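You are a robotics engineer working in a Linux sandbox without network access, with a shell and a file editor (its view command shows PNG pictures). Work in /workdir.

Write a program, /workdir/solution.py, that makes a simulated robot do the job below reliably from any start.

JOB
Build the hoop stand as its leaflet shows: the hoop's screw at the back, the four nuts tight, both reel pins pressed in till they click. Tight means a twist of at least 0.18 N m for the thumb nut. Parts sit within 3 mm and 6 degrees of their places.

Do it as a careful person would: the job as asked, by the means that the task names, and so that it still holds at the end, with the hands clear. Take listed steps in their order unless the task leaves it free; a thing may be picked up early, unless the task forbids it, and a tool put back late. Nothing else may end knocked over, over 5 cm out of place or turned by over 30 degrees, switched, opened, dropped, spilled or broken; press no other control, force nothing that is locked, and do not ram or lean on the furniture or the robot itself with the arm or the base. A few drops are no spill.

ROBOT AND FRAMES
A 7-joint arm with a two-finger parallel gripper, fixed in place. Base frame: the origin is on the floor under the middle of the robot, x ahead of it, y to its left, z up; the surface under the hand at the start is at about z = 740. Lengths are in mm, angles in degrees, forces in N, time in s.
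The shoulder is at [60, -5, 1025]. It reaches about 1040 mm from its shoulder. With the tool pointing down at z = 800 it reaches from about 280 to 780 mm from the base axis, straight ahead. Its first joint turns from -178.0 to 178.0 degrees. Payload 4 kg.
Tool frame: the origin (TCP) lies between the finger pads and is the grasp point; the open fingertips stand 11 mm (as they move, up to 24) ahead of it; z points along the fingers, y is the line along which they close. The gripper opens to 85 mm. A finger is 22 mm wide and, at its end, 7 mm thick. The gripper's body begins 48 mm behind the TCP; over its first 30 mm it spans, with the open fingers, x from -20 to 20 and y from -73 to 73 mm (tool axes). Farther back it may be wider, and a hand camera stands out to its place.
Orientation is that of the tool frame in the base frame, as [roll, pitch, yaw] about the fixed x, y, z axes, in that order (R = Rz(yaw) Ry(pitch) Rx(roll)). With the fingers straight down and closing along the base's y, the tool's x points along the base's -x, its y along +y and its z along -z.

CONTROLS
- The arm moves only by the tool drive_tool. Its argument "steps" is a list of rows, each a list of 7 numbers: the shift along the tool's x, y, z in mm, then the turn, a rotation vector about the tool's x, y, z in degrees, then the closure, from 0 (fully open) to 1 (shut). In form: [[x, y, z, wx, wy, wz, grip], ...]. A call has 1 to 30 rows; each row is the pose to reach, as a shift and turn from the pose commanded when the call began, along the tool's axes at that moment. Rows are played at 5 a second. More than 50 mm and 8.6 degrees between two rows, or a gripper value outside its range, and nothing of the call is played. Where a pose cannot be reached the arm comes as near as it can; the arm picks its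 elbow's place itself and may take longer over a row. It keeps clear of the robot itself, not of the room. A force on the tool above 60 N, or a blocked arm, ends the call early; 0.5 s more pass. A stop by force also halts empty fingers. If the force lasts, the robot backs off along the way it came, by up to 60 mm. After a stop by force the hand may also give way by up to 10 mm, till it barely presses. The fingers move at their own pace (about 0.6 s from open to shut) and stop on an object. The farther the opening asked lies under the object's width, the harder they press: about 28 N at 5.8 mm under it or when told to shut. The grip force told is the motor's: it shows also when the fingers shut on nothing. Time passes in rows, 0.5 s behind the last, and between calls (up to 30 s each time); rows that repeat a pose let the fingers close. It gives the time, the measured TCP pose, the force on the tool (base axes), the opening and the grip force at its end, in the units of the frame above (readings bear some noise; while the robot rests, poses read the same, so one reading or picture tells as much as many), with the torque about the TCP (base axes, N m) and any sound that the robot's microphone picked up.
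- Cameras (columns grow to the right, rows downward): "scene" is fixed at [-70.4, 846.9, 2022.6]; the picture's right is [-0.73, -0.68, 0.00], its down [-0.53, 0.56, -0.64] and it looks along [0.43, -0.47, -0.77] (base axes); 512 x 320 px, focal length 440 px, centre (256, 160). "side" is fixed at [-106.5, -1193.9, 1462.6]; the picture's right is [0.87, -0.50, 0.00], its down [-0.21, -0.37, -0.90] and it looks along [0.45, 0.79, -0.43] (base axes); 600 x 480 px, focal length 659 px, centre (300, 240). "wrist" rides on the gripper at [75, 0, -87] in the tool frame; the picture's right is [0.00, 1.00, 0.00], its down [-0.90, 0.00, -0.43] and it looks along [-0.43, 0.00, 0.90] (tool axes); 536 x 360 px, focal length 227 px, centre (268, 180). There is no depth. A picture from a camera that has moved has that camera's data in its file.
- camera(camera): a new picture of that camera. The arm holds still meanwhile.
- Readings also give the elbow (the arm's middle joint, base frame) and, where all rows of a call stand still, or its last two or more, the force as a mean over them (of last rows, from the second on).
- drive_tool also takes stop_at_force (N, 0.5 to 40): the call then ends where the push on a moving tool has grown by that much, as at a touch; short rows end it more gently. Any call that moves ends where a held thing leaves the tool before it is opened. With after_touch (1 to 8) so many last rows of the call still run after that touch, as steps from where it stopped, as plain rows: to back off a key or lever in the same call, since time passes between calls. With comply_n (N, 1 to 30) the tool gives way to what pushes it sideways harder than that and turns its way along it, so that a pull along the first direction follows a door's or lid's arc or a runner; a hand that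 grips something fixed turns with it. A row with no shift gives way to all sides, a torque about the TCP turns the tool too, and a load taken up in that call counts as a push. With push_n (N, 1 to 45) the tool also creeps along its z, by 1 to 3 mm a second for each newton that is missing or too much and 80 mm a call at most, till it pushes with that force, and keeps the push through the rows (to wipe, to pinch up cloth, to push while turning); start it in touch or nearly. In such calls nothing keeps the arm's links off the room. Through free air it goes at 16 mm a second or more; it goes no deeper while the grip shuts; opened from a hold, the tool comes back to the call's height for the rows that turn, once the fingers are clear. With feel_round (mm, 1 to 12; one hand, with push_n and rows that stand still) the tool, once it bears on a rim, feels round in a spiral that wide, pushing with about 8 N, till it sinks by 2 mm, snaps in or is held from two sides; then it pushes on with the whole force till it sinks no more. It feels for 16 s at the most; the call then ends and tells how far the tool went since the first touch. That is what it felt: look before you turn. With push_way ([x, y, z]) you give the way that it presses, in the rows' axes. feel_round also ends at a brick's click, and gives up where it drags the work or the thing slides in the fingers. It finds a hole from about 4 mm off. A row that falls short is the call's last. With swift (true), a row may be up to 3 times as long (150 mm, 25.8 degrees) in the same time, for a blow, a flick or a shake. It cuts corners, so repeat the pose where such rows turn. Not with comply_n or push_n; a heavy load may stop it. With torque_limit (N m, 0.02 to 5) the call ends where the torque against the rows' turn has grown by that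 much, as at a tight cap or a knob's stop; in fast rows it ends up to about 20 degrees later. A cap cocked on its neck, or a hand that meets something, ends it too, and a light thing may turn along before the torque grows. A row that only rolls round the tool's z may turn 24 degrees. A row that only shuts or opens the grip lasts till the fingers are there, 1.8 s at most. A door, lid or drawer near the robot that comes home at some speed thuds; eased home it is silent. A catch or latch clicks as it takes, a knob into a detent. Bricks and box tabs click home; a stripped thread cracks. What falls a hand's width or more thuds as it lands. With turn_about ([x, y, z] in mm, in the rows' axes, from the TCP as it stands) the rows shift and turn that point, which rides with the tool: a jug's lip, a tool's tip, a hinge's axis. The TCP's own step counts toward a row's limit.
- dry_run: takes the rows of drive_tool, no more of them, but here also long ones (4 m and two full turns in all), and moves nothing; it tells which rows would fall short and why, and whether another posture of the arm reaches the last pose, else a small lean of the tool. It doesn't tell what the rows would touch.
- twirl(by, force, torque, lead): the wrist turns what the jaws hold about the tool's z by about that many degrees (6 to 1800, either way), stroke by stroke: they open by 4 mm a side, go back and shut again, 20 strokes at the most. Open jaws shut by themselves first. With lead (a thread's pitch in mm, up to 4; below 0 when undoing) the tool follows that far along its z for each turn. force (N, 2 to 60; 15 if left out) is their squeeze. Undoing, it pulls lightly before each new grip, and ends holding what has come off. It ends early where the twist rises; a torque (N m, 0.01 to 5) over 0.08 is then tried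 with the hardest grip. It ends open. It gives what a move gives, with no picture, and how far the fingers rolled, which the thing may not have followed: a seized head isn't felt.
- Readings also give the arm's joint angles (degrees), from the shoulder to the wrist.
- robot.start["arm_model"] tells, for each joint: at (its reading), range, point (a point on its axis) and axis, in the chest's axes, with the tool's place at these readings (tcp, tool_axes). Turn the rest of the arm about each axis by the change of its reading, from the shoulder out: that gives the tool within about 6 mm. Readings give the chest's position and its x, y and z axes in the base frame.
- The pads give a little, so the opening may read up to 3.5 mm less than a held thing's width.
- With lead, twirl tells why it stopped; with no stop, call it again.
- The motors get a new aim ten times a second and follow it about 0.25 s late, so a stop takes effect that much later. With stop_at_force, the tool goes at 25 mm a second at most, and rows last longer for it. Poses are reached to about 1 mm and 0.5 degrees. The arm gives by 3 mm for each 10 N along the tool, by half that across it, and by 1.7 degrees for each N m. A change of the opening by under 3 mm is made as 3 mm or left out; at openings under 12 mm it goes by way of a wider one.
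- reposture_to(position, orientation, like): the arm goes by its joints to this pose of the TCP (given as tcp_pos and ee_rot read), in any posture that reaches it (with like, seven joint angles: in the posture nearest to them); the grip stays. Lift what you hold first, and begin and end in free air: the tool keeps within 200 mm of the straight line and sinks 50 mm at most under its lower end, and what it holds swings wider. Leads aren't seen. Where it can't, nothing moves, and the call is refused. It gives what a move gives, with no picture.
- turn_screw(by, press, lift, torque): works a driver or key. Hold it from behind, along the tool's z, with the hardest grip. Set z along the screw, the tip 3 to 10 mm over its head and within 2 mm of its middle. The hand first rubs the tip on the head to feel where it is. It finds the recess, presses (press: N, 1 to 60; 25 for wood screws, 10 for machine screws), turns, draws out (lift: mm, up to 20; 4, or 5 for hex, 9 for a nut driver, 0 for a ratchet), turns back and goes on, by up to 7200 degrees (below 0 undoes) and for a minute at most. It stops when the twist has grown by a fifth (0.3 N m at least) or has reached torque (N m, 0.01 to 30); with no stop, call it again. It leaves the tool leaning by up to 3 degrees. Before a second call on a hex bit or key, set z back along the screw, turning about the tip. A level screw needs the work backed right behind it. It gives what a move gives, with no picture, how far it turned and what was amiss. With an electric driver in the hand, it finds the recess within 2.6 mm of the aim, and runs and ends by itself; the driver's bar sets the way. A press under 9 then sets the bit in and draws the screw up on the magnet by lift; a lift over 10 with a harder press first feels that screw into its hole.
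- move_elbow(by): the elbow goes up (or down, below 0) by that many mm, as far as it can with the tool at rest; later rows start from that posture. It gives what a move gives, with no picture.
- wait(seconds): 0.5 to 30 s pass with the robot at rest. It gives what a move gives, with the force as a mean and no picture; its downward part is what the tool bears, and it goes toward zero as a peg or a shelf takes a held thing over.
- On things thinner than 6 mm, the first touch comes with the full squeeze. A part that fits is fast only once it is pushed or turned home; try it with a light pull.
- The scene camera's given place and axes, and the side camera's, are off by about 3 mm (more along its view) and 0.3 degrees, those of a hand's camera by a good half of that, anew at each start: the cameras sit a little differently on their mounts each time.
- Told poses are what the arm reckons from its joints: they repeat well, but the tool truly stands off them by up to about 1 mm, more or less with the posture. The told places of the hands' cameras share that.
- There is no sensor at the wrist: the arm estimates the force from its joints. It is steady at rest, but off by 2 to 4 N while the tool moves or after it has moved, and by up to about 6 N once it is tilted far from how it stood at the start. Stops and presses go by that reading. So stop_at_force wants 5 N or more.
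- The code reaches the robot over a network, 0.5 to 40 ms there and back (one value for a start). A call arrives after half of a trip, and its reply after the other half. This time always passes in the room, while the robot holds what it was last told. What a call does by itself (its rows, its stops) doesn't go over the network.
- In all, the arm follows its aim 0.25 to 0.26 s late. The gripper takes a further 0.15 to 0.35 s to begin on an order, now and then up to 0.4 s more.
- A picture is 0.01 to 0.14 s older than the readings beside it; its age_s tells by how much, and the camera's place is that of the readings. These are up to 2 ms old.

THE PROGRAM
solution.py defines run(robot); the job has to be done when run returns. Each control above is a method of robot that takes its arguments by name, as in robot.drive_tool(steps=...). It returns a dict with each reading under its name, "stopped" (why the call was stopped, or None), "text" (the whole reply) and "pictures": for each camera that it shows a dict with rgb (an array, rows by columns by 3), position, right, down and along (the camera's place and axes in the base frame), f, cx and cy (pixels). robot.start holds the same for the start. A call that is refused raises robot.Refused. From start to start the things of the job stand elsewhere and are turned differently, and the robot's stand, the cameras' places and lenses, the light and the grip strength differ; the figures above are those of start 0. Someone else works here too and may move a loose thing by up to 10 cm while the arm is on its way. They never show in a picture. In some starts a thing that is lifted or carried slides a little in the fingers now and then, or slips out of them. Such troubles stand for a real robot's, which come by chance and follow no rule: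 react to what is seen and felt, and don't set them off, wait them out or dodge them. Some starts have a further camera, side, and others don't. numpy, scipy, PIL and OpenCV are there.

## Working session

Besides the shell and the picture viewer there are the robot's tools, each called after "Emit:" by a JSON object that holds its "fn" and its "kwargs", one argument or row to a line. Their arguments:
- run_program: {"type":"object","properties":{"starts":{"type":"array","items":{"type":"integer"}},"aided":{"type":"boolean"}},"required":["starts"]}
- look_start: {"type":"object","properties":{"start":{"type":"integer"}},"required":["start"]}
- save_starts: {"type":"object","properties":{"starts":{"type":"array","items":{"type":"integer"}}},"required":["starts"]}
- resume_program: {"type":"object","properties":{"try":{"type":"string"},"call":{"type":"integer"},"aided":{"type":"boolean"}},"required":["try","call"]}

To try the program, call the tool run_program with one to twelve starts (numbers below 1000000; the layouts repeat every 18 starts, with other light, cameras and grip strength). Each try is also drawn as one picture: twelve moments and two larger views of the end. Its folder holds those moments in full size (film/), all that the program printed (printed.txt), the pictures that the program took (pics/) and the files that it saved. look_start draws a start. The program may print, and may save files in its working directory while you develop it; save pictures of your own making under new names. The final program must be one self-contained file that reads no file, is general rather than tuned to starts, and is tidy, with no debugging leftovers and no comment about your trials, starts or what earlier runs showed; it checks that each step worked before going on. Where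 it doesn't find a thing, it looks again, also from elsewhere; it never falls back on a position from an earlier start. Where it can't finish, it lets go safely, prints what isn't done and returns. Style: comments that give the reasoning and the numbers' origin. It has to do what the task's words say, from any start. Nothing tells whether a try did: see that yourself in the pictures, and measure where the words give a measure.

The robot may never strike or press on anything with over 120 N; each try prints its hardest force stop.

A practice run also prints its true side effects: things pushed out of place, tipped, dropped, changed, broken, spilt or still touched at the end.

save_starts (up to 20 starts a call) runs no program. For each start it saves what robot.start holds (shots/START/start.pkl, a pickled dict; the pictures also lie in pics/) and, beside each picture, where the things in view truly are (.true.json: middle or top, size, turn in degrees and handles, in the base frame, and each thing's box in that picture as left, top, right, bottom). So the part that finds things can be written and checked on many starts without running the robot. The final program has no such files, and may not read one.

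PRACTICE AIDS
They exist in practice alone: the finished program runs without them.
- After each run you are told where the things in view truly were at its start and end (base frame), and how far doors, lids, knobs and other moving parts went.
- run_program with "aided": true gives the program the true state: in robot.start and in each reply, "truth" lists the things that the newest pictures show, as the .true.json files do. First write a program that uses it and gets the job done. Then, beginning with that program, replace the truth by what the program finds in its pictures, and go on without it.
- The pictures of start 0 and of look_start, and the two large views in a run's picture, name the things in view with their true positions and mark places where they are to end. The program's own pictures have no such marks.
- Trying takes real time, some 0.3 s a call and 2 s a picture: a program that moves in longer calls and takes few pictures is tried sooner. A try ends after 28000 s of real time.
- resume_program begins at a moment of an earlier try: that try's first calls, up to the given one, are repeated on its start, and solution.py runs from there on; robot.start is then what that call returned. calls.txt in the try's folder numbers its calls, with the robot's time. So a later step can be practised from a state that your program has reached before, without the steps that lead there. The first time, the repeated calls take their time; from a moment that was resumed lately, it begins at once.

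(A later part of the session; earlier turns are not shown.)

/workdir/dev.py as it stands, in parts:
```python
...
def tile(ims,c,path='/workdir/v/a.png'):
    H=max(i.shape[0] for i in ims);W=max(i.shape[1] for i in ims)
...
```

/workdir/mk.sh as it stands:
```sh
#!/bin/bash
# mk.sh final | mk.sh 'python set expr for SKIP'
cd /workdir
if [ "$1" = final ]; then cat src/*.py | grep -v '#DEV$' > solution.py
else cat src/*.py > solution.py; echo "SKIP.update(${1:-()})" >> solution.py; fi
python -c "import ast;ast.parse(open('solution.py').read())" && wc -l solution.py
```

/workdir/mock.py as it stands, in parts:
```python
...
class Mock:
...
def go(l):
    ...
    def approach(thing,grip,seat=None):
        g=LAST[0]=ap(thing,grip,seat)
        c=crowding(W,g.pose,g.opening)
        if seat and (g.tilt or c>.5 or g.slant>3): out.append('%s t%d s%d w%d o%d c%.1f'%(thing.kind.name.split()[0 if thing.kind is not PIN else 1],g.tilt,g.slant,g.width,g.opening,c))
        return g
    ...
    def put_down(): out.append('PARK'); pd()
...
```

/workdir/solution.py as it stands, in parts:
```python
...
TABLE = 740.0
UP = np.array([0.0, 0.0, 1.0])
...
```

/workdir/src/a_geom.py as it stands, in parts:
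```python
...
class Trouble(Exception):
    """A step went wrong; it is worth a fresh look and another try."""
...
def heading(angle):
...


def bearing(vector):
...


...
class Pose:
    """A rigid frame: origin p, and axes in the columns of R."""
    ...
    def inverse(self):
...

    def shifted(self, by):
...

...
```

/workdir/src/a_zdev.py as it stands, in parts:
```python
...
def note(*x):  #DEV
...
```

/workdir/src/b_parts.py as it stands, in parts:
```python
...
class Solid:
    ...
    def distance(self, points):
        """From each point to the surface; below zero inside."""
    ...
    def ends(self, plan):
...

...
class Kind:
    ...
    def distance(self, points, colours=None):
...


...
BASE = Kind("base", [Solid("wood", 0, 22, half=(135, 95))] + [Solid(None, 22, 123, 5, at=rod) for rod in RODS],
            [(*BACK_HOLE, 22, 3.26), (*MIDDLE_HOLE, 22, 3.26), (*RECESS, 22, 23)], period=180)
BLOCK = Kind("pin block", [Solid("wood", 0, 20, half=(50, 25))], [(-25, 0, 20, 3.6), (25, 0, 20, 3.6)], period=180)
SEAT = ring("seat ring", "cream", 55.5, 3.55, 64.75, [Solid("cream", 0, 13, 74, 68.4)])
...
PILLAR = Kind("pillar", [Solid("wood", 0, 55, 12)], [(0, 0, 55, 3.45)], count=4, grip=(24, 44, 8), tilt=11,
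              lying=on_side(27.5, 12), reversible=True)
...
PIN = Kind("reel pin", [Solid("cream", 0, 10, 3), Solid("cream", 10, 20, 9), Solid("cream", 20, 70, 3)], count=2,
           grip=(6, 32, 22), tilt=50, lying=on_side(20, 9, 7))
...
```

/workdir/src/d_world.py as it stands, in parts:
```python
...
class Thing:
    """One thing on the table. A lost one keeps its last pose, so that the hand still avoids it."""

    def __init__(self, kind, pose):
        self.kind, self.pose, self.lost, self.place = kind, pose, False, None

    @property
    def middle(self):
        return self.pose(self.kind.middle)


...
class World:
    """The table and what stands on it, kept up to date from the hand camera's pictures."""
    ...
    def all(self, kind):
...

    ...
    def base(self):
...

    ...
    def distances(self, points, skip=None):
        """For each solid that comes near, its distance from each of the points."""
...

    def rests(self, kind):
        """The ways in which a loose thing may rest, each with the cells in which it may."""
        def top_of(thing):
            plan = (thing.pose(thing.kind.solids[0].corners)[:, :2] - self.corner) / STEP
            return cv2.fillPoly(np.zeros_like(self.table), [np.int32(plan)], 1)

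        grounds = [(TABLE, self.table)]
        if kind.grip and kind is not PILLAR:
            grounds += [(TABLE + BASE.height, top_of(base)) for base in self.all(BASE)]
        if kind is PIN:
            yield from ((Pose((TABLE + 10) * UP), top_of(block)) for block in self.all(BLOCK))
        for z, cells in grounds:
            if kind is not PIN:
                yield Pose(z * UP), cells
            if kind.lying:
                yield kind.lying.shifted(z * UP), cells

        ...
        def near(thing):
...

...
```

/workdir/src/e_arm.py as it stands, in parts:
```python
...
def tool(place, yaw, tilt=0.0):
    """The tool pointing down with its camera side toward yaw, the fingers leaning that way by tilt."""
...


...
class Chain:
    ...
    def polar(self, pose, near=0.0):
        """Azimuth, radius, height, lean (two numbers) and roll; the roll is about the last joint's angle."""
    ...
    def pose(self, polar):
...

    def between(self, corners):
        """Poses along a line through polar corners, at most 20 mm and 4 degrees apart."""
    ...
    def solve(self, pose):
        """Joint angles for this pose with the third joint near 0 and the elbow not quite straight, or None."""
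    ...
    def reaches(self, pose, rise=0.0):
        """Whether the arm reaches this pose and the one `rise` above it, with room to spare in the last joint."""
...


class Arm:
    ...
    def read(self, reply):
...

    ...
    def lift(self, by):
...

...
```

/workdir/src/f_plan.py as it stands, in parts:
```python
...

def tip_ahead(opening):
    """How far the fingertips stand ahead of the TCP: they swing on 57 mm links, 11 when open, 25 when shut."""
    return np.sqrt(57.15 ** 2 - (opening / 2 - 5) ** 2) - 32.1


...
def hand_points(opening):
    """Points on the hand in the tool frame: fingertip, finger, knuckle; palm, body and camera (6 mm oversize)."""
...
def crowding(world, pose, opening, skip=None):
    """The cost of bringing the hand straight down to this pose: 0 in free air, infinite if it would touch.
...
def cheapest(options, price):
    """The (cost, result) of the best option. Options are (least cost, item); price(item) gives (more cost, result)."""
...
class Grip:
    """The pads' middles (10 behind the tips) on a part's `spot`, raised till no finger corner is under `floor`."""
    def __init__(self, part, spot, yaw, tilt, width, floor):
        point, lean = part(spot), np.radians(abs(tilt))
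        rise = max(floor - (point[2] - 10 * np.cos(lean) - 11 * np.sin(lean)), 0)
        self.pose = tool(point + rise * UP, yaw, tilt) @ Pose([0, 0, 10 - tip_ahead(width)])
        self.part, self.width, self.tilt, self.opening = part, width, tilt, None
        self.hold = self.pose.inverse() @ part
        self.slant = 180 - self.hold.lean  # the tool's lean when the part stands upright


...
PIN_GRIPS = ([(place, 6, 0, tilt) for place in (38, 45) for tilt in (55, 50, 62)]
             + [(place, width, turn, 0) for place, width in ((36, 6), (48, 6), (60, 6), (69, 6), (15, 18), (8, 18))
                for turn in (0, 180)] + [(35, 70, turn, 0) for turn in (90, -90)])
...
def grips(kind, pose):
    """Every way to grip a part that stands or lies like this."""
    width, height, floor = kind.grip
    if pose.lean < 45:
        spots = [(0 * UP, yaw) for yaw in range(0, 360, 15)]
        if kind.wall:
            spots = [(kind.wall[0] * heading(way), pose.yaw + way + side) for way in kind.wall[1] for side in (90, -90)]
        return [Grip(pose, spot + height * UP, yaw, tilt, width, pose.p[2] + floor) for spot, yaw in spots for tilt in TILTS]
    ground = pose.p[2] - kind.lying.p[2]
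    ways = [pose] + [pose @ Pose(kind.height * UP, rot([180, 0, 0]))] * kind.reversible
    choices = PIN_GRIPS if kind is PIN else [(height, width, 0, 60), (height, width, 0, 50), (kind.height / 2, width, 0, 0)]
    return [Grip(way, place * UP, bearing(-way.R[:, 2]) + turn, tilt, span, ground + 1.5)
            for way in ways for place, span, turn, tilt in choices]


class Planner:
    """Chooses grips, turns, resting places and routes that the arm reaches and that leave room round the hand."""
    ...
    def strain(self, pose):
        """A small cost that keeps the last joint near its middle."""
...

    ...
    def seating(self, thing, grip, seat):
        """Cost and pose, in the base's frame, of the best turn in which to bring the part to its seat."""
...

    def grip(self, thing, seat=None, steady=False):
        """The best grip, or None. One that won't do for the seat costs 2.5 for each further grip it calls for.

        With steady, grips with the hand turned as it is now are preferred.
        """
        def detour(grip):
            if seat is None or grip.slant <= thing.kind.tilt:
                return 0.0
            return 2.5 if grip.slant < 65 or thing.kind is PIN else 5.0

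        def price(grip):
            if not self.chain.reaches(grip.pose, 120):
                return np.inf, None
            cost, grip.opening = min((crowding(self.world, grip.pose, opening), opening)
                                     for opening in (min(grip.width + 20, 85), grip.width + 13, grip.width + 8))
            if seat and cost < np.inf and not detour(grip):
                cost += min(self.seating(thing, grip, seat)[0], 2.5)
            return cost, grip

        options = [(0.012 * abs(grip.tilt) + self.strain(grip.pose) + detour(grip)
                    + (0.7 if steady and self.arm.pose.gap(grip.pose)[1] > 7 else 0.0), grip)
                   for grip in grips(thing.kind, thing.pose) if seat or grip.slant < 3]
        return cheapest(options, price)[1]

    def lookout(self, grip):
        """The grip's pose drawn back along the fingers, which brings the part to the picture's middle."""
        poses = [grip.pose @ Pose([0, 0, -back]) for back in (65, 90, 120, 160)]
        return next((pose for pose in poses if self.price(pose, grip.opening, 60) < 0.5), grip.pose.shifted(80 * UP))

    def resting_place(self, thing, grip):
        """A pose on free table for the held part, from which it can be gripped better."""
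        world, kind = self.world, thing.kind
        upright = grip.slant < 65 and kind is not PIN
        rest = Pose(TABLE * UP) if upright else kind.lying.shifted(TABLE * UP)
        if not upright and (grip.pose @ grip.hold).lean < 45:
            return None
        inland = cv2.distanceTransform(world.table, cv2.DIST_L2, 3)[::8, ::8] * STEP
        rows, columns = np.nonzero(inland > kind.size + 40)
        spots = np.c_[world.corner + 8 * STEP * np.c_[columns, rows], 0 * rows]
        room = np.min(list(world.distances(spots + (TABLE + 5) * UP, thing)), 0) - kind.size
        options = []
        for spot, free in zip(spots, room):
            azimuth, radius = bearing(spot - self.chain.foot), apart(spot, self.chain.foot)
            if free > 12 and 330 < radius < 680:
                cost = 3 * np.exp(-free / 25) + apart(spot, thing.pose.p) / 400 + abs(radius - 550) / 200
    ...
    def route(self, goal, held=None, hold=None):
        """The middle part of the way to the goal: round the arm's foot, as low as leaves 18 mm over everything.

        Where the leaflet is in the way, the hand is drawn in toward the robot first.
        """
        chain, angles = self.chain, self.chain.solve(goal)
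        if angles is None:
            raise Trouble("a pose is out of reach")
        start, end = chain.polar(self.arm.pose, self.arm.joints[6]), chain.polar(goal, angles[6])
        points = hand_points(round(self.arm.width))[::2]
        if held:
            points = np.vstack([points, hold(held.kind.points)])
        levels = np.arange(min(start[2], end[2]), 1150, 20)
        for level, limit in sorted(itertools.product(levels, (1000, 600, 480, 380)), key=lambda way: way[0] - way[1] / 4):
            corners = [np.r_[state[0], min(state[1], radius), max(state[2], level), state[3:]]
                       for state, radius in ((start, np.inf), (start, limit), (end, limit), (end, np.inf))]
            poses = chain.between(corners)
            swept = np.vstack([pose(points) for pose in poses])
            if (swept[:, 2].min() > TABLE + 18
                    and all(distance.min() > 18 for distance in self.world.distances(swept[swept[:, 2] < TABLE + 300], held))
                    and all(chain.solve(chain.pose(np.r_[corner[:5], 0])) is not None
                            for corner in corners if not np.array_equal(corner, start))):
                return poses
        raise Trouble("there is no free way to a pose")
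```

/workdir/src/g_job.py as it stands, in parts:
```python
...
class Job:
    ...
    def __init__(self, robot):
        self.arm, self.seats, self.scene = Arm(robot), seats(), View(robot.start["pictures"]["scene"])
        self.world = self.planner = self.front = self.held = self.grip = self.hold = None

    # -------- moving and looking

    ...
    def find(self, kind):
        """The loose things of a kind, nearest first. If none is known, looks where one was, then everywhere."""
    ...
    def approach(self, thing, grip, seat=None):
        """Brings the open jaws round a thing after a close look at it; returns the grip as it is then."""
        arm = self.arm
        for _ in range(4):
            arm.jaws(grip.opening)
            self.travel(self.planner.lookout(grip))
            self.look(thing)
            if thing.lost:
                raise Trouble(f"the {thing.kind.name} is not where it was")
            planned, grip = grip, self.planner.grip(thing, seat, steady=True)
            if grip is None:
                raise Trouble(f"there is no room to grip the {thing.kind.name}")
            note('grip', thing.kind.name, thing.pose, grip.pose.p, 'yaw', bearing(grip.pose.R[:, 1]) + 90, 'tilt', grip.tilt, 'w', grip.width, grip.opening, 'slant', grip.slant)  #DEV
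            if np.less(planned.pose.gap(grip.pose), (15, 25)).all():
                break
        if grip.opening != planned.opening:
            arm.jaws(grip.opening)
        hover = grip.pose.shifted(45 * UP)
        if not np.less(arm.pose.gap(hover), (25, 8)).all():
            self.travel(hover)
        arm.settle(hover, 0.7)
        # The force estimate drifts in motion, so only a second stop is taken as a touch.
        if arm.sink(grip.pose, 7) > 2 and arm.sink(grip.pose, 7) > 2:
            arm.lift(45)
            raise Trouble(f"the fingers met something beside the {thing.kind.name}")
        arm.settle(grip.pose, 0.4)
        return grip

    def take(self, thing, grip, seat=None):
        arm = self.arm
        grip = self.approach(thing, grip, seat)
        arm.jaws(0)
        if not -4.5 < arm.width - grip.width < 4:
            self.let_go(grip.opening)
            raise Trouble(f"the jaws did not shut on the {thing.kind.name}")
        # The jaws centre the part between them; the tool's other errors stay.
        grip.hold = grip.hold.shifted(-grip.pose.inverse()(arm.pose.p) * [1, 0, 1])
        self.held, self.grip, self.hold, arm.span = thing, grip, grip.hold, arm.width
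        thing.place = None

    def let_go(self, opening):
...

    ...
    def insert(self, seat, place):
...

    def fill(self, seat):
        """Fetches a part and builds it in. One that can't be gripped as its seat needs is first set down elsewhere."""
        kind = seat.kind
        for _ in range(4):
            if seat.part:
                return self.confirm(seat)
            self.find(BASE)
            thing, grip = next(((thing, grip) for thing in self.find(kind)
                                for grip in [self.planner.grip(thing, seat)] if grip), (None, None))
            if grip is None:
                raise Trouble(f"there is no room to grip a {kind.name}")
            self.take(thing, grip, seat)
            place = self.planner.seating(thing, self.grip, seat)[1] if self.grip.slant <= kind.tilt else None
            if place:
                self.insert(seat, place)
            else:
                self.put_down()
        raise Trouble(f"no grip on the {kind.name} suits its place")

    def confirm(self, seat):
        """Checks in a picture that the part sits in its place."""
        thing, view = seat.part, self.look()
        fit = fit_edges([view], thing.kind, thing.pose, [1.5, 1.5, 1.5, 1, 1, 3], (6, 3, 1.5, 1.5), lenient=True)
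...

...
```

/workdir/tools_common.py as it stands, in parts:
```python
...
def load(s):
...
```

```bash
cd /workdir && python - <<'E'
s=open('src/f_plan.py').read()
s=s.replace("self.world.distances(swept[swept[:, 2] < TABLE + 300], held))","self.world.distances(swept, held))")
open('src/f_plan.py','w').write(s)
E
cat > /tmp/x.py <<'E'
import sys; sys.path.insert(0,'/workdir')
from mock import *
def mk(l):
    r=Mock(l); job=r.job=Job(r); D=pickle.load(open(f'v/world{l}.pkl','rb')); K={k.name:k for k in KINDS}
    W=World.__new__(World); W.corner,W.size,W.table=D[-1]; W.things=[Thing(K[n],Pose(p,R)) for n,p,R in D[:-1]]
    return W,Planner(job.arm,W)
W,P=mk(2)
for t in W.all(PIN)+W.all(BLOCK)+[W.base]: print(t.kind.name,fmt(t.pose))
for t in W.all(PIN):
    for g,c in zip(grips(PIN,t.pose),PIN_GRIPS):
        print(c,P.chain.reaches(g.pose,120),[round(float(crowding(W,g.pose,min(g.width+o,85))),1) for o in (20,13,8)],end=' | ')
    print()
E
python /tmp/x.py; grep -n "STEP 1[12]" -A400 /tmp/mock0.log | grep "grip\|put down\|travel" | tail -8
```

```text
reel pin <578.1 142.0 751.4 y-68.3 l97.0>
reel pin <568.1 219.5 751.4 y-88.9 l97.0>
pin block <631.6 143.9 740.0 y132.1 l0.0>
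base <519.3 373.4 740.0 y-48.0 l0.0>
(38, 6, 0, 55) True [inf, inf, inf] | (38, 6, 0, 50) True [inf, inf, inf] | (38, 6, 0, 62) True [inf, inf, inf] | (45, 6, 0, 55) True [inf, inf, inf] | (45, 6, 0, 50) True [inf, inf, inf] | (45, 6, 0, 62) True [inf, inf, inf] | (36, 6, 0, 0) True [inf, 2.3, 2.1] | (36, 6, 180, 0) True [inf, 2.3, 2.1] | (48, 6, 0, 0) True [1.1, 0.6, 0.9] | (48, 6, 180, 0) True [1.1, 0.6, 0.9] | (60, 6, 0, 0) True [0.3, 0.3, 0.8] | (60, 6, 180, 0) True [0.3, 0.3, 0.8] | (69, 6, 0, 0) True [0.1, 0.3, 0.7] | (69, 6, 180, 0) True [0.1, 0.3, 0.7] | (15, 18, 0, 0) True [inf, inf, inf] | (15, 18, 180, 0) True [inf, inf, inf] | (8, 18, 0, 0) True [inf, inf, inf] | (8, 18, 180, 0) True [inf, inf, inf] | (35, 70, 90, 0) False [inf, inf, inf] | (35, 70, -90, 0) True [inf, inf, inf] | 
(38, 6, 0, 55) True [inf, inf, inf] | (38, 6, 0, 50) True [inf, inf, inf] | (38, 6, 0, 62) True [inf, inf, inf] | (45, 6, 0, 55) True [inf, inf, inf] | (45, 6, 0, 50) True [inf, inf, inf] | (45, 6, 0, 62) True [inf, inf, inf] | (36, 6, 0, 0) True [inf, inf, inf] | (36, 6, 180, 0) True [inf, inf, inf] | (48, 6, 0, 0) True [inf, inf, inf] | (48, 6, 180, 0) True [inf, inf, inf] | (60, 6, 0, 0) True [inf, inf, inf] | (60, 6, 180, 0) True [inf, inf, inf] | (69, 6, 0, 0) True [inf, inf, inf] | (69, 6, 180, 0) True [inf, inf, inf] | (15, 18, 0, 0) True [inf, inf, inf] | (15, 18, 180, 0) True [inf, inf, inf] | (8, 18, 0, 0) True [inf, inf, inf] | (8, 18, 180, 0) True [inf, inf, inf] | (35, 70, 90, 0) False [inf, inf, inf] | (35, 70, -90, 0) True [inf, inf, inf] | 
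1351-83 travel [512.50 335.00 863.62] top 872.70
1353-85 grip pillar <512.5 335.0 740.0 y36.5 l0.0> [512.50 335.00 798.62] yaw 30.00 tilt 0 w 24 44 slant 0.00
1357-89 travel [453.98 -120.05 941.60] top 941.60
1368-103 travel [426.24 80.91 831.89] top 911.89
1372-107 grip seat ring <412.2 144.1 740.0 y12.5 l0.0> [426.24 80.91 766.89] yaw 12.51 tilt 0 w 18.50 38.50 slant 0.00
1376-111 travel [513.95 -124.68 909.90] top 909.90
1386-121 travel [595.00 -458.47 836.04] top 918.90
1388-123 grip hoop <579.5 -398.4 740.0 y-0.5 l0.0> [595.00 -458.47 771.04] yaw 14.51 tilt 0 w 8 28 slant 0.00
```

```bash
cd /workdir && cat >> mock.py <<'E'
def mk(l):
    r=Mock(l); job=r.job=Job(r); D=pickle.load(open(f'v/world{l}.pkl','rb')); K={k.name:k for k in KINDS}
    W=World.__new__(World); W.corner,W.size,W.table=D[-1]; W.things=[Thing(K[n],Pose(p,R)) for n,p,R in D[:-1]]
    return W,Planner(job.arm,W)
E
cat > /tmp/x.py <<'E'
import sys; sys.path.insert(0,'/workdir')
from mock import *
ims=[]
for l in (2,8,9,11,13,14,17,3):
    W,P=mk(l); c=np.mean([t.middle for t in W.all(PIN)],0)[:2]; im=np.zeros((400,400,3),np.uint8)
    for x in W.things:
        for s in x.kind.solids:
            cv2.polylines(im,[cv2.convexHull(np.int32((x.pose(s.ends(s.corners)).reshape(-1,3)[:,:2]-c)*[1.6,-1.6]+200))],True,(255,255,0),1)
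    cv2.putText(im,str(l),(5,20),0,.7,(255,255,255)); ims.append(im)
tile(ims,4)
E
python /tmp/x.py
```

```text
(no output)
```

View /workdir/v/a.png

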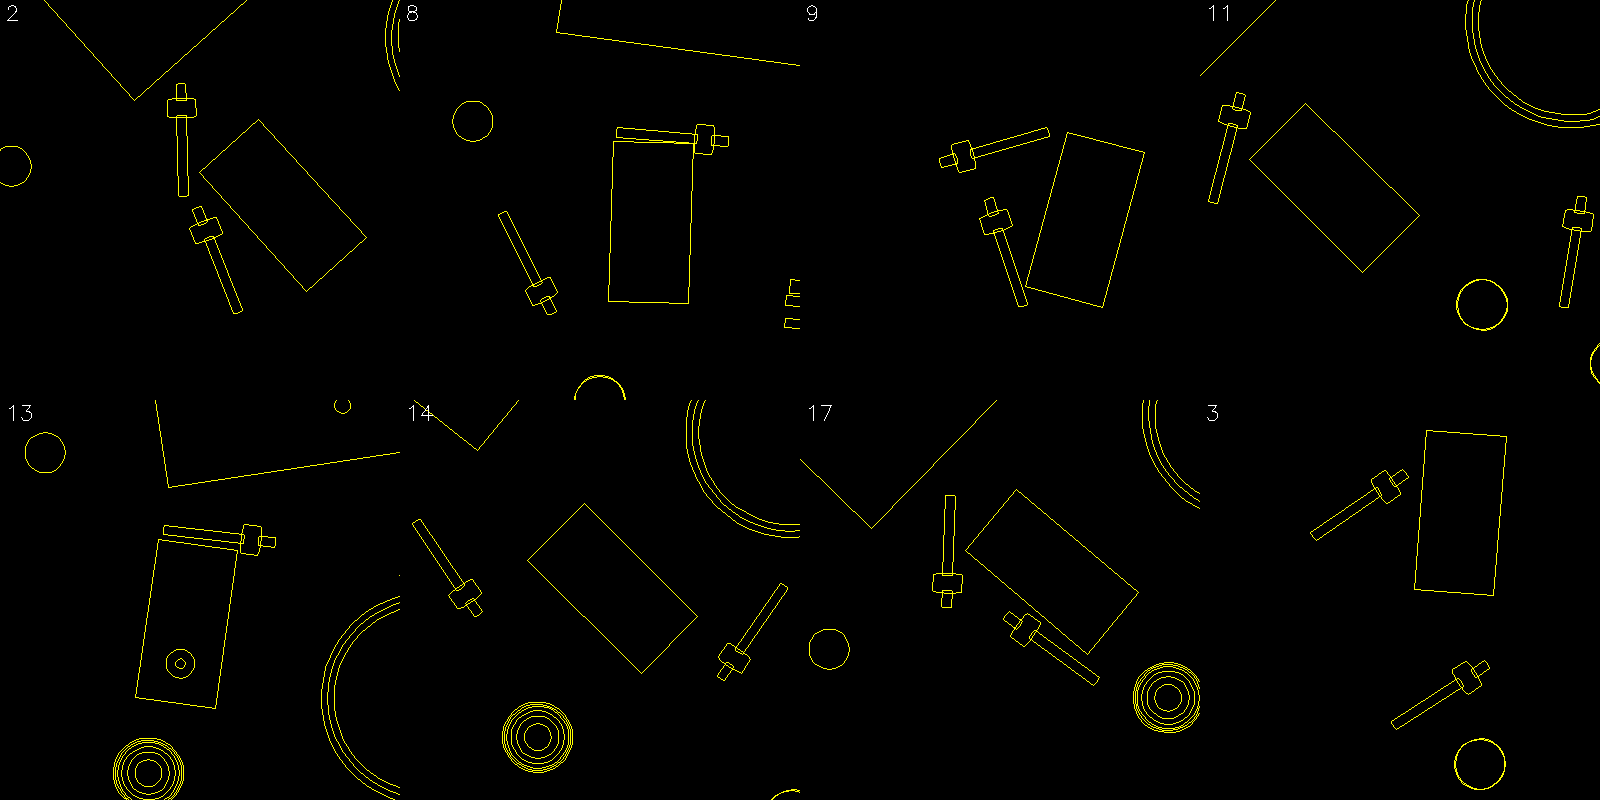

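```bash
cd /workdir && python - <<'E'
s=open('src/b_parts.py').read()
s=s.replace("""[(-25, 0, 20, 3.6), (25, 0, 20, 3.6)], period=180)""","""[(-25, 0, 20, 3.6), (25, 0, 20, 3.6)], period=180,
             grip=(50, 10, 6))""")
open('src/b_parts.py','w').write(s)

s=open('src/d_world.py').read()
s=s.replace('''    """One thing on the table. A lost one keeps its last pose, so that the hand still avoids it."""
''','''    """One thing on the table. A lost one keeps its last pose, so that the hand still avoids it.

    place: its pose in the base's frame once it is built in. failures: tool poses in which a grip on it failed.
    """
''').replace("""        self.kind, self.pose, self.lost, self.place = kind, pose, False, None
""","""        self.kind, self.pose, self.lost, self.place, self.failures = kind, pose, False, None, []
""").replace("if kind.grip and kind is not PILLAR:","if kind.grip and kind not in (PILLAR, BLOCK):")
open('src/d_world.py','w').write(s)

s=open('src/f_plan.py').read()
s=s.replace("""        return [Grip(pose, spot + height""","""        if kind is BLOCK:
            spots = [(x * heading(0), pose.yaw + side) for x in (0, 18, -18, 34, -34) for side in (0, 180)]
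        return [Grip(pose, spot + height""")
s=s.replace("self.part, self.width, self.tilt, self.opening = part, width, tilt, None","self.part, self.width, self.tilt, self.opening, self.crowding = part, width, tilt, None, None")
a=s.index("    def grip(self, thing"); b=s.index("    def lookout")
s=s[:a]+'''    def grip(self, thing, seat=None, steady=False):
        """The best grip for bringing a thing to its seat, or without a seat the best upright one; None if there is none.

        A grip costs 2.5 for each further grip that it calls for. With steady, the hand would rather not turn.
        """
        def detour(grip):
            if seat is None or grip.slant <= thing.kind.tilt:
                return 0.0
            return 2.5 if grip.slant < 65 or thing.kind is PIN else 5.0

        def least_cost(grip):
            cost = 0.012 * abs(grip.tilt) + self.strain(grip.pose) + detour(grip)
            cost += 1.5 * sum(np.less(grip.pose.gap(failure), (6, 20)).all() for failure in thing.failures)
            return cost + (0.7 if steady and self.arm.pose.gap(grip.pose)[1] > 7 else 0.0)

        def price(grip):
            if not self.chain.reaches(grip.pose, 120):
                return np.inf, None
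            grip.crowding, grip.opening = min((crowding(self.world, grip.pose, opening), opening)
                                              for opening in (min(grip.width + 20, 85), grip.width + 13, grip.width + 8))
            if seat and grip.crowding < np.inf and not detour(grip):
                return grip.crowding + min(self.seating(thing, grip, seat)[0], 2.5), grip
            return grip.crowding, grip

        choices = [grip for grip in grips(thing.kind, thing.pose) if seat or grip.tilt == 0]
        return cheapest([(least_cost(grip), grip) for grip in choices], price)[1]

    def hindrance(self, thing, seat):
        """A loose neighbour without which the thing could be gripped with ease, and a grip on that neighbour."""
        world = self.world
        loose = [other for other in world.things if other.kind.grip and other is not thing and other.place is None and not other.lost]
        for other in sorted(loose, key=lambda other: other.kind.distance(other.pose.inverse()(thing.middle)))[:3]:
            world.things.remove(other)
            grip = self.grip(thing, seat)
            world.things.append(other)
            if grip and grip.crowding < TIGHT_SPOT and self.grip(other):
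                return other, self.grip(other)
        return None, None

'''+s[b:]
s=s.replace("""        world, kind = self.world, thing.kind
        upright =""","""        world, kind = self.world, thing.kind
        if kind is BLOCK:  # it is no part of the stand, and has to stay within 50 of its place
            poses = [grip.part.shifted(30 * heading(way)) for way in range(0, 360, 20)]
            return max((pose for pose in poses if self.price(pose @ grip.hold.inverse(), grip.width + 12, 60, thing) < 1), default=None,
                       key=lambda pose: min((near.min() for near in world.distances(pose(kind.solids[0].rim + 5 * UP), thing)), default=99))
        upright =""")
s=s.replace("def tip_ahead(","TIGHT_SPOT = 1.5  # the crowding of a hand that has 2.5 mm to spare\n\n\ndef tip_ahead(")
open('src/f_plan.py','w').write(s)

s=open('src/g_job.py').read()
a=s.index("    def fill(self, seat):"); b=s.index("    def confirm(")
s=s[:a]+'''    def choose(self, seat):
        """A part for this seat and a grip on it. If all lie in tight spots, a neighbour is moved aside first."""
        things = self.find(seat.kind)
        plans = [(thing, self.planner.grip(thing, seat)) for thing in things]
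        plans = sorted(((thing, grip) for thing, grip in plans if grip), key=lambda plan: plan[1].crowding > TIGHT_SPOT)
        if not plans or plans[0][1].crowding > TIGHT_SPOT:
            other, grip = self.planner.hindrance(things[0], seat)
            if other and other not in self.moved_aside:
                note('ASIDE', other.kind.name)  #DEV
                self.take(other, grip)
                self.moved_aside.append(other)
                self.put_down()
                return self.choose(seat)
        if not plans:
            raise Trouble(f"there is no room to grip a {seat.kind.name}")
        return plans[0]

    def fill(self, seat):
        """Fetches a part and builds it in. One that can't be gripped as its seat needs is first set down elsewhere."""
        if seat.part:
            return self.confirm(seat)
        self.find(BASE)
        thing, grip = self.choose(seat)
        for _ in range(3):
            self.take(thing, grip, seat)
            place = self.planner.seating(thing, self.grip, seat)[1] if self.grip.slant <= seat.kind.tilt else None
            if place:
                self.insert(seat, place)
                return self.confirm(seat)
            self.put_down()
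            grip = self.planner.grip(thing, seat)
            if grip is None:
                break
        raise Trouble(f"no grip on the {seat.kind.name} suits its place")

'''+s[b:]
s=s.replace("""        self.world = self.planner = self.front = self.held = self.grip = self.hold = None
""","""        self.world = self.planner = self.front = self.held = self.grip = self.hold = None
        self.moved_aside = []
""")
s=s.replace("""            arm.lift(45)
            raise Trouble(f"the fingers met""","""            thing.failures.append(grip.pose)
            arm.lift(45)
            raise Trouble(f"the fingers met""")
s=s.replace("""            self.let_go(grip.opening)
            raise Trouble(f"the jaws did""","""            thing.failures.append(grip.pose)
            self.let_go(grip.opening)
            raise Trouble(f"the jaws did""")
open('src/g_job.py','w').write(s)
E
sed -i "s/if seat and (g.tilt or c>.5 or g.slant>3)/if thing.place is None and (g.tilt>10 or c>.5 or g.slant>12 or not seat)/" mock.py
export OMP_NUM_THREADS=1 OPENBLAS_NUM_THREADS=1; (python mock.py 2 3 5 6 7 > /tmp/a.txt 2>&1 &  python mock.py 14 17 > /tmp/b.txt 2>&1; wait); cat /tmp/a.txt /tmp/b.txt | uniq
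```

```text
j7! 180.2867632687642
j7! 177.47995093005377
2 1245s robot, 9s cpu pin t0 s96 w6 o26 c0.1; PARK; pin t50 s47 w6 o26 c0.1; pin t0 s0 w50 o70 c0.1; PARK; pin t50 s47 w6 o26 c0.2
Trying again: there is no free way to a pose.
3 1235s robot, 11s cpu pillar t20 s19 w24 o44 c0.1; PARK; PARK; pin t50 s46 w6 o26 c0.1; pin t50 s47 w6 o19 c0.4; green t20 s19 w32 o52 c0.2
5 1218s robot, 9s cpu clamp t20 s19 w15 o35 c0.1; pin t0 s0 w50 o70 c0.1; PARK; pin t0 s96 w18 o38 c0.1; PARK; pin t50 s47 w6 o26 c0.1
6 1279s robot, 12s cpu pillar t20 s19 w24 o44 c0.1; PARK; thumb t20 s19 w25 o45 c0.3; PARK; thumb t20 s19 w25 o45 c0.2; PARK; pin t0 s96 w70 o85 c0.3; PARK; pin t50 s47 w6 o26 c0.1; pin t0 s96 w6 o26 c0.2; PARK; pin t50 s47 w6 o26 c0.1
7 1249s robot, 11s cpu pillar t20 s19 w24 o44 c0.1; PARK; pin t0 s96 w6 o26 c0.1; PARK; pin t50 s46 w6 o26 c0.1; pin t0 s96 w70 o85 c0.3; PARK; pin t50 s47 w6 o26 c0.1
Trying again: there is no free way to a pose.
IMPASSE the same step keeps failing
14 116s robot, 12s cpu PARK; PARK; PARK; PARK; PARK; PARK; PARK
Trying again: there is no free way to a pose.
17 1281s robot, 12s cpu pillar t20 s19 w24 o44 c0.1; PARK; PARK; clamp t20 s19 w15 o35 c0.1; thumb t0 s0 w25 o45 c0.5; pin t0 s0 w50 o70 c1.2; PARK; pin t0 s96 w18 o38 c0.2; PARK; pin t50 s47 w6 o26 c0.1; pin t0 s96 w6 o26 c0.2; PARK; pin t50 s47 w6 o26 c0.1; purple t20 s19 w32 o52 c0.1
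```

```bash
cd /workdir && grep -v "      \." /tmp/mock14.log | head -8; cat > /tmp/x.py <<'E'
import sys; sys.path.insert(0,'/workdir')
from mock import *
W,P=mk(14); print(fmt(W.all(LEAFLET)[0].pose),fmt(W.base.pose))
g=W.base.pose([20,60,0]); print(g,P.chain.polar(tool(g,0)))
for z in range(860,1160,40):
    T=tool([g[0],g[1],z],bearing(g-P.chain.foot)); print(z,P.chain.solve(T), min([d.min() for d in W.distances(T(hand_points(24)))],default=0))
E
python /tmp/x.py
```

```text
0 STEP 0 pillar call 0
1 travel [140.23 543.76 863.62] top 993.70
4 grip pillar <140.2 543.8 740.0 y0.0 l0.0> [140.23 543.76 798.62] yaw 75.00 tilt 0 w 24 44 slant 0.00
8 travel [553.83 349.60 941.70] top 941.70
20   probe 0.00 [0.07 0.00]
22 STEP 1 pillar call 12
22 travel [86.60 579.92 863.62] top 903.62
27 grip pillar <86.6 579.9 740.0 y0.0 l0.0> [86.60 579.92 798.62] yaw 90.00 tilt 0 w 24 44 slant 0.00
<685.0 435.0 740.0 y-50.0 l0.0> <500.5 315.5 740.0 y-39.0 l0.0>
[553.81 349.58 740.  ] [ 35.29 604.97 740.     0.    -0.   -35.29]
860 [35.17 49.24  0.   65.17 -0.   65.58  0.12] 7.000000000000014
900 [35.17 46.99  0.   61.99 -0.   71.02  0.12] 14.2222444023907
940 [35.17 45.25  0.   57.89 -0.   76.86  0.12] 52.845979537334124
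980 [35.17 44.1   0.   52.73 -0.   83.17  0.12] 170.62326569919384
1020 [35.17 43.68  0.   46.23 -0.   90.08  0.12] 190.13393839940238
1060 [35.17 44.24  0.   37.82 -0.   97.93  0.12] 210.881280656363
1100 [ 35.17  46.53   0.    25.82  -0.   107.65   0.12] 236.6239939889185
1140 None 265.91523937387973
```

```bash
cd /workdir && grep -v "      \." /tmp/mock14.log | grep -B4 -m1 TROUBLE; grep -v "      \." /tmp/mock2.log | grep -B4 -m1 TROUBLE; sed -n '/def route/,$p' src/f_plan.py
```

```text
101   probe 0.00 [0.05 -0.08]
102 STEP 5 hoop call 67
103 travel [757.57 108.66 836.04] top 918.90
105 grip hoop <742.0 168.7 740.0 y29.6 l0.0> [757.57 108.66 771.04] yaw 14.56 tilt 0 w 8 28 slant 0.00
109 TROUBLE there is no free way to a pose
118   probe 0.00 [0.05 -0.02]
120 STEP 5 hoop call 397
121 travel [595.00 -458.47 836.04] top 918.90
123 grip hoop <579.5 -398.4 740.0 y-0.5 l0.0> [595.00 -458.47 771.04] yaw 14.51 tilt 0 w 8 28 slant 0.00
127 TROUBLE there is no free way to a pose
    def route(self, goal, held=None, hold=None):
        """The middle part of the way to the goal: round the arm's foot, as low as leaves 18 mm over everything.

        Where the leaflet is in the way, the hand is drawn in toward the robot first.
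        """
        chain, angles = self.chain, self.chain.solve(goal)
        if angles is None:
            raise Trouble("a pose is out of reach")
        start, end = chain.polar(self.arm.pose, self.arm.joints[6]), chain.polar(goal, angles[6])
        points = hand_points(round(self.arm.width))[::2]
        if held:
            points = np.vstack([points, hold(held.kind.points)])
        levels = np.arange(min(start[2], end[2]), 1150, 20)
        for level, limit in sorted(itertools.product(levels, (1000, 600, 480, 380)), key=lambda way: way[0] - way[1] / 4):
            corners = [np.r_[state[0], min(state[1], radius), max(state[2], level), state[3:]]
                       for state, radius in ((start, np.inf), (start, limit), (end, limit), (end, np.inf))]
            poses = chain.between(corners)
            swept = np.vstack([pose(points) for pose in poses])
            if (swept[:, 2].min() > TABLE + 18
                    and all(distance.min() > 18 for distance in self.world.distances(swept, held))
                    and all(chain.solve(chain.pose(np.r_[corner[:5], 0])) is not None
                            for corner in corners if not np.array_equal(corner, start))):
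                return poses
        raise Trouble("there is no free way to a pose")
```

```bash
cd /workdir && python - <<'E'
s=open('src/f_plan.py').read()
a=s.index("    def route(self")
s=s[:a]+'''    def route(self, goal, held=None, hold=None):
        """The middle part of the way to the goal: round the arm's foot, as low as leaves 18 mm over everything.

        Where the leaflet is in the way, or the arm can't lift so far out, the hand is drawn in toward the robot.
        """
        def corners_over(polar, level, limit):
            z = max(polar[2], level)
            return [np.r_[polar[:2], z if polar[1] <= limit else min(z, polar[2] + 60), polar[3:]],
                    np.r_[polar[0], min(polar[1], limit), z, polar[3:]]]

        chain, angles = self.chain, self.chain.solve(goal)
        if angles is None:
            raise Trouble("a pose is out of reach")
        start, end = chain.polar(self.arm.pose, self.arm.joints[6]), chain.polar(goal, angles[6])
        points = hand_points(round(self.arm.width))[::2]
        if held:
            points = np.vstack([points, hold(held.kind.points)])
        ways = sorted(itertools.product(np.arange(min(start[2], end[2]), 1150, 20), (1000, 660, 580, 480, 380)),
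                      key=lambda way: way[0] - way[1] / 4)
        for margin, way in itertools.product((18, 6), ways):
            corners = corners_over(start, *way) + corners_over(end, *way)[::-1]
            poses = chain.between(corners)
            swept = np.vstack([pose(points) for pose in poses])
            if (swept[:, 2].min() > TABLE + margin
                    and all(distance.min() > margin for distance in self.world.distances(swept, held))
                    and all(chain.solve(chain.pose(np.r_[corner[:5], 0])) is not None
                            for corner in corners if not np.array_equal(corner, start))):
                return poses
        raise Trouble("there is no free way to a pose")
'''
open('src/f_plan.py','w').write(s)
E
export OMP_NUM_THREADS=1 OPENBLAS_NUM_THREADS=1; (python mock.py 0 1 2 3 4 5 6 7 > /tmp/a.txt 2>&1 &  python mock.py 8 9 10 11 12 13 14 17 > /tmp/b.txt 2>&1; wait); cat /tmp/a.txt /tmp/b.txt | uniq | cut -c1-90;  grep -h "travel" /tmp/mock0.log /tmp/mock8.log | awk '{print int($NF/25)*25}' | sort -n | uniq -c | tr '\n' ' '
```

```text
0 1247s robot, 14s cpu clamp t20 s19 w15 o35 c0.1; PARK; pin t0 s96 w6 o26 c0.6; PARK; pin
1 1239s robot, 10s cpu pin t0 s96 w6 o26 c0.2; PARK; pin t50 s47 w6 o26 c0.1; pin t0 s96 w
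j7! 180.2867632687642
j7! 177.47995093005377
2 1245s robot, 9s cpu pin t0 s96 w6 o26 c0.1; PARK; pin t50 s47 w6 o26 c0.1; pin t0 s0 w50
3 1222s robot, 10s cpu pillar t20 s19 w24 o44 c0.1; PARK; pin t50 s46 w6 o26 c0.1; pin t50
4 1211s robot, 11s cpu pin t0 s96 w6 o26 c0.1; PARK; pin t50 s47 w6 o26 c0.1
5 1218s robot, 9s cpu clamp t20 s19 w15 o35 c0.1; pin t0 s0 w50 o70 c0.1; PARK; pin t0 s96
6 1279s robot, 12s cpu pillar t20 s19 w24 o44 c0.1; PARK; thumb t20 s19 w25 o45 c0.3; PARK
7 1249s robot, 11s cpu pillar t20 s19 w24 o44 c0.1; PARK; pin t0 s96 w6 o26 c0.1; PARK; pi
8 1261s robot, 10s cpu pillar t20 s19 w24 o44 c0.1; PARK; pillar t32 s32 w24 o44 c0.1; PAR
9 1269s robot, 12s cpu pillar t20 s19 w24 o44 c0.1; PARK; pillar t20 s19 w24 o44 c0.1; PAR
10 1243s robot, 11s cpu pillar t20 s19 w24 o44 c0.1; PARK; pin t0 s96 w6 o26 c0.1; PARK; p
11 1232s robot, 10s cpu clamp t20 s19 w15 o35 c0.1; pin t0 s96 w6 o26 c0.1; PARK; pin t50 
12 1239s robot, 10s cpu pillar t32 s32 w24 o44 c0.1; PARK; pillar t50 s50 w24 o44 c0.1; PA
13 1233s robot, 14s cpu pillar t25 s25 w24 o44 c0.1; PARK; pin t0 s96 w18 o38 c1.1; PARK; 
14 1239s robot, 9s cpu clamp t20 s19 w15 o35 c0.1; pin t0 s96 w70 o85 c0.3; PARK; pin t50 
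17 1268s robot, 10s cpu pillar t20 s19 w24 o44 c0.1; PARK; clamp t20 s19 w15 o35 c0.1; thu
      4 775      54 800      83 825      36 850      90 875     167 900     134 925     256 950       3 975      19 1000       4 1025       2 1050       4 1075 
```

```bash
cd /workdir && ./mk.sh 'range(1,11)'
```

```text
1508 solution.py
```

Emit:
{"fn": "run_program", "kwargs": {
  "starts": [40,44,38]
}}

```text
start 40: the program ran to its end; ended at 311 s after 249 calls; force stops 0; side effects: none; picture: runs/023_start40/film.png
truly, at the start (base frame, mm): hoop stand base middle [508.0, -43.0, 801.0], turned -89.0 degrees; seat ring middle [344.0, 209.0, 746.0], turned -85.0 degrees; embroidery hoop middle [545.0, -304.0, 748.0], turned -15.0 degrees; clamp ring middle [534.0, 190.0, 744.0], turned -88.0 degrees; stand pillar middle [694.0, 318.0, 767.0], turned 48.0 degrees; stand pillar middle [417.0, 438.0, 767.0], turned 111.0 degrees; stand pillar middle [694.0, 378.0, 767.0], turned -83.0 degrees; stand pillar middle [442.0, 344.0, 767.0], turned 13.0 degrees; purple floss reel middle [299.0, -402.0, 761.0], turned -90.0 degrees; green floss reel middle [594.0, -516.0, 761.0], turned -101.0 degrees; pincushion middle [381.0, -413.0, 760.0], turned -141.0 degrees; thumb nut middle [352.0, 85.0, 747.0], turned -97.0 degrees; thumb nut middle [366.0, -37.0, 747.0], turned -13.0 degrees; thumb nut middle [301.0, -99.0, 747.0], turned 154.0 degrees; thumb nut middle [315.0, -173.0, 747.0], turned -26.0 degrees; reel pin middle [401.0, -259.0, 785.0], turned -86.0 degrees
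truly, at the end (base frame, mm): hoop stand base middle [509.0, -43.0, 801.0], turned -89.0 degrees; seat ring middle [344.0, 209.0, 746.0], turned -85.0 degrees; embroidery hoop middle [545.0, -304.0, 748.0], turned -15.0 degrees; clamp ring middle [534.0, 190.0, 744.0], turned -88.0 degrees; stand pillar middle [694.0, 318.0, 767.0], turned 48.0 degrees; stand pillar middle [417.0, 438.0, 767.0], turned 111.0 degrees; stand pillar middle [694.0, 378.0, 767.0], turned -83.0 degrees; stand pillar middle [570.0, -62.0, 789.0], turned -45.0 degrees; purple floss reel middle [573.0, -142.0, 793.0], turned -44.0 degrees; green floss reel middle [519.0, -143.0, 793.0], turned -69.0 degrees; pincushion middle [455.0, -145.0, 771.0], turned -110.0 degrees; thumb nut middle [352.0, 85.0, 747.0], turned -97.0 degrees; thumb nut middle [366.0, -37.0, 747.0], turned -13.0 degrees; thumb nut middle [301.0, -99.0, 747.0], turned 154.0 degrees; thumb nut middle [315.0, -173.0, 747.0], turned -26.0 degrees; reel pin middle [573.0, -142.0, 787.0], turned -70.0 degrees
Not done: pillar, pillar, pillar, seat ring, hoop, clamp ring, thumb nut, thumb nut, thumb nut, thumb nut.

start 44: the program ran to its end; ended at 276 s after 200 calls; force stops 0; side effects: stand rack was pushed out of place; stand rack is still touched; stand pin0 is still touched; picture: runs/023_start44/film.png
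truly, at the start (base frame, mm): hoop stand base middle [557.0, 140.0, 801.0], turned -97.0 degrees; seat ring middle [441.0, 380.0, 746.0], turned -89.0 degrees; embroidery hoop middle [661.0, -160.0, 748.0], turned 87.0 degrees; clamp ring middle [619.0, 391.0, 744.0], turned -94.0 degrees; stand pillar middle [569.0, 510.0, 767.0], turned -67.0 degrees; stand pillar middle [416.0, 511.0, 767.0], turned 15.0 degrees; stand pillar middle [673.0, 502.0, 767.0], turned 178.0 degrees; stand pillar middle [702.0, 584.0, 767.0], turned -5.0 degrees; purple floss reel middle [473.0, -211.0, 761.0], turned -81.0 degrees; green floss reel middle [584.0, -363.0, 761.0], turned 66.0 degrees; pincushion middle [482.0, -278.0, 760.0], turned -45.0 degrees; thumb nut middle [405.0, 241.0, 747.0], turned -152.0 degrees; thumb nut middle [415.0, 162.0, 747.0], turned -83.0 degrees; thumb nut middle [370.0, 102.0, 747.0], turned -120.0 degrees; thumb nut middle [394.0, -37.0, 747.0], turned -155.0 degrees; reel pin middle [519.0, -46.0, 747.0], turned -119.0 degrees
truly, at the end (base frame, mm): hoop stand base middle [557.0, 140.0, 801.0], turned -97.0 degrees; seat ring middle [441.0, 380.0, 746.0], turned -89.0 degrees; embroidery hoop middle [661.0, -160.0, 748.0], turned 87.0 degrees; clamp ring middle [619.0, 391.0, 744.0], turned -94.0 degrees; stand pillar middle [569.0, 510.0, 767.0], turned -67.0 degrees; stand pillar middle [614.0, 113.0, 789.0], turned -37.0 degrees; stand pillar middle [673.0, 502.0, 767.0], turned 178.0 degrees; stand pillar middle [702.0, 584.0, 767.0], turned -5.0 degrees; purple floss reel middle [472.0, -212.0, 761.0], turned -82.0 degrees; green floss reel middle [584.0, -363.0, 761.0], turned 66.0 degrees; pincushion middle [482.0, -278.0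, 760.0], turned -45.0 degrees; thumb nut middle [405.0, 241.0, 747.0], turned -152.0 degrees; thumb nut middle [415.0, 162.0, 747.0], turned -83.0 degrees; thumb nut middle [370.0, 102.0, 747.0], turned -120.0 degrees; thumb nut middle [394.0, -37.0, 747.0], turned -155.0 degrees; reel pin middle [561.0, -220.0, 773.0], turned -175.0 degrees
Trying again: the stand's base is not where it was.
Trying again: the stand's base is not where it was.
Trying again: the stand's base is not where it was.
Trying again: the stand's base is not where it was.
Trying again: the stand's base is not where it was.
Trying again: the stand's base is not where it was.
Trying again: the stand's base is not where it was.
Trying again: the stand's base is not where it was.
Stopped: the same step keeps failing.
The hand could not be taken clear: the stand's base is not where it was.
Not done: pillar, pillar, pillar, seat ring, hoop, clamp ring, thumb nut, thumb nut, thumb nut, thumb nut, reel pin, green reel, purple reel, pincushion.

start 38: the program ran to its end; ended at 386 s after 310 calls; force stops 0; side effects: none; picture: runs/023_start38/film.png
truly, at the start (base frame, mm): hoop stand base middle [519.0, 374.0, 801.0], turned -48.0 degrees; seat ring middle [243.0, 464.0, 746.0], turned 34.0 degrees; embroidery hoop middle [757.0, 254.0, 748.0], turned 37.0 degrees; clamp ring middle [401.0, 646.0, 744.0], turned 143.0 degrees; stand pillar middle [267.0, 706.0, 767.0], turned 92.0 degrees; stand pillar middle [209.0, 728.0, 767.0], turned -174.0 degrees; stand pillar middle [153.0, 705.0, 767.0], turned -157.0 degrees; stand pillar middle [197.0, 601.0, 767.0], turned -20.0 degrees; purple floss reel middle [696.0, -64.0, 761.0], turned -147.0 degrees; green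 floss reel middle [734.0, 105.0, 761.0], turned -12.0 degrees; pincushion middle [640.0, 0.0, 760.0], turned -93.0 degrees; thumb nut middle [322.0, 292.0, 747.0], turned -83.0 degrees; thumb nut middle [410.0, 233.0, 747.0], turned 23.0 degrees; thumb nut middle [387.0, 186.0, 747.0], turned -21.0 degrees; thumb nut middle [462.0, 169.0, 747.0], turned 42.0 degrees; reel pin middle [569.0, 185.0, 747.0], turned -155.0 degrees
truly, at the end (base frame, mm): hoop stand base middle [519.0, 374.0, 801.0], turned -48.0 degrees; seat ring middle [243.0, 464.0, 746.0], turned 34.0 degrees; embroidery hoop middle [757.0, 254.0, 748.0], turned 37.0 degrees; clamp ring middle [401.0, 646.0, 744.0], turned 143.0 degrees; stand pillar middle [267.0, 706.0, 767.0], turned 92.0 degrees; stand pillar middle [209.0, 728.0, 767.0], turned -174.0 degrees; stand pillar middle [153.0, 705.0, 767.0], turned -157.0 degrees; stand pillar middle [578.0, 399.0, 789.0], turned -53.0 degrees; purple floss reel middle [633.0, 341.0, 793.0], turned -120.0 degrees; green floss reel middle [592.0, 305.0, 793.0], turned 0.0 degrees; pincushion middle [544.0, 262.0, 771.0], turned -66.0 degrees; thumb nut middle [322.0, 292.0, 747.0], turned -83.0 degrees; thumb nut middle [410.0, 233.0, 747.0], turned 23.0 degrees; thumb nut middle [387.0, 186.0, 747.0], turned -21.0 degrees; thumb nut middle [462.0, 169.0, 747.0], turned 42.0 degrees; reel pin middle [592.0, 305.0, 787.0], turned -32.0 degrees
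Not done: pillar, pillar, pillar, seat ring, hoop, clamp ring, thumb nut, thumb nut, thumb nut, thumb nut.
```

```bash
cd /workdir; grep -v "      \.\|found\|travel\|  refit" runs/023_start44/log.txt | cut -c1-200 | head -48; grep "refit base" runs/023_start44/log.txt | cut -c1-100 | head -12
```

```text
59 calibrate <558.7 139.5 740.0 y-97.3 l0.0> 0.97 [0.95 -0.27 0.54 0.15 -0.03 -0.16]
59 STEP 0 pillar call 42
84 look 13 [418.40 511.00 863.50]
84 grip pillar <417.2 510.3 740.0 y0.0 l0.0> [417.20 510.35 798.62] yaw 60.00 tilt 0 w 24 44 slant 0.00
96 look 14 [615.90 111.50 941.10]
96   gauge pillar firm 0.93 52 [0.24 0.18 -0.02 0.12 -0.01 -0.01] slid 0.95 53 [-0.02 -0.30 -1.59 0.74 -0.40 -0.01]
98   probe 88.28 [-0.21 0.07]
111   probe -0.12 [-0.51 0.67]
114 look 15 [614.40 112.50 895.00]
114 CONFIRM pillar 0.73 66 [-0.83 0.21 -0.44 -0.08 0.41 0.00]
114 STEP 11 reel pin call 73
120 look 16 [438.50 -143.80 831.30]
120 grip reel pin <444.7 -156.7 751.4 y116.7 l97.0> [437.96 -143.42 766.41] yaw -63.25 tilt 0 w 18 38 slant 97.00
128 put down reel pin <461.5 -349.2 751.4 y-162.9 l97.0>
134 look 17 [447.10 -353.20 790.30]
134   gauge reel pin firm 0.80 52 [0.36 -0.07 0.90 0.17 -1.11 -0.01] slid 0.78 50 [4.14 -0.23 1.38 0.02 -4.55 0.01]
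148 look 18 [360.60 -380.20 808.00]
148 grip reel pin <461.8 -348.9 751.4 y-162.6 l97.0> [408.21 -365.76 766.01] yaw 17.42 tilt 50 w 6 26 slant 47.00
169 look 19 [616.00 11.80 837.30]
169   gauge reel pin firm 0.84 38 [-0.58 0.73 0.20 0.87 0.36 0.57] slid 1.00 44 [-2.29 0.84 -0.00 0.89 3.49 0.44]
175   probe 4.59 [0.41 0.51]
177   pressed -0.41 snap
180 look 20 [615.10 13.60 870.40]
180 CONFIRM reel pin 0.63 53 [-2.08 0.06 -1.43 -0.35 1.51 0.01]
180 STEP 12 reel pin call 129
186 look 21 [520.60 -46.70 822.40]
186 grip reel pin <554.0 -49.8 751.4 y175.2 l97.0> [519.41 -46.84 758.04] yaw 265.19 tilt 0 w 70 85 slant 97.00
196 put down reel pin <461.5 -349.2 751.4 y-162.9 l97.0>
205 look 22 [428.10 -360.00 782.50]
205 lost pincushion <483.1 -278.4 740.0 y0.0 l0.0> 0.51
205   gauge reel pin firm 0.10 9 [-0.02 -0.07 0.02 -0.04 0.01 0.00] slid 0.15 12 [3.23 -3.11 -0.46 -0.35 0.05 -0.20]
220 look 23 [367.20 -378.10 808.10]
220 lost pin block <505.6 -100.5 740.0 y88.4 l0.0> 0.97
220 grip reel pin <461.9 -349.1 751.4 y-160.0 l97.0> [429.27 -361.04 758.04] yaw -69.97 tilt 0 w 70 85 slant 97.00
231 look 24 [428.90 -360.70 822.50]
231 grip reel pin <462.4 -349.2 751.4 y-161.9 l97.0> [429.42 -360.02 758.04] yaw -71.90 tilt 0 w 70 85 slant 97.00
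240 put down reel pin <564.2 -254.8 751.4 y94.9 l97.0>
249 look 25 [561.00 -219.90 783.10]
249 lost base <558.1 139.5 740.0 y-97.3 l0.0> 0.19
249   gauge reel pin firm 0.16 14 [0.03 -0.31 -0.12 -0.09 -0.01 0.01] slid 0.15 13 [2.06 -1.14 -0.33 0.25 -0.01 0.98]
249 TROUBLE the stand's base is not where it was
251 put down reel pin <564.2 -254.8 751.4 y94.9 l97.0>
253 look 26 [561.90 -220.40 782.10]
253   gauge reel pin firm 0.13 12 [0.06 0.71 -0.02 0.23 -0.01 -0.04] slid 0.16 14 [1.34 -0.36 -0.16 0.40 0.02 1.00]
253 TROUBLE the stand's base is not where it was
255 put down reel pin <564.2 -254.8 751.4 y94.9 l97.0>
256 look 27 [561.90 -220.50 782.10]
256   gauge reel pin firm 0.15 13 [0.07 0.68 -0.03 0.26 -0.01 -0.04] slid 0.15 13 [1.27 -0.24 -0.11 0.51 0.02 1.20]
96   refit base 0.89 229 [-0.36 -0.16 0.00] -0.04
114   refit base 0.96 187 [-0.22 0.19 0.00] 0.03
```

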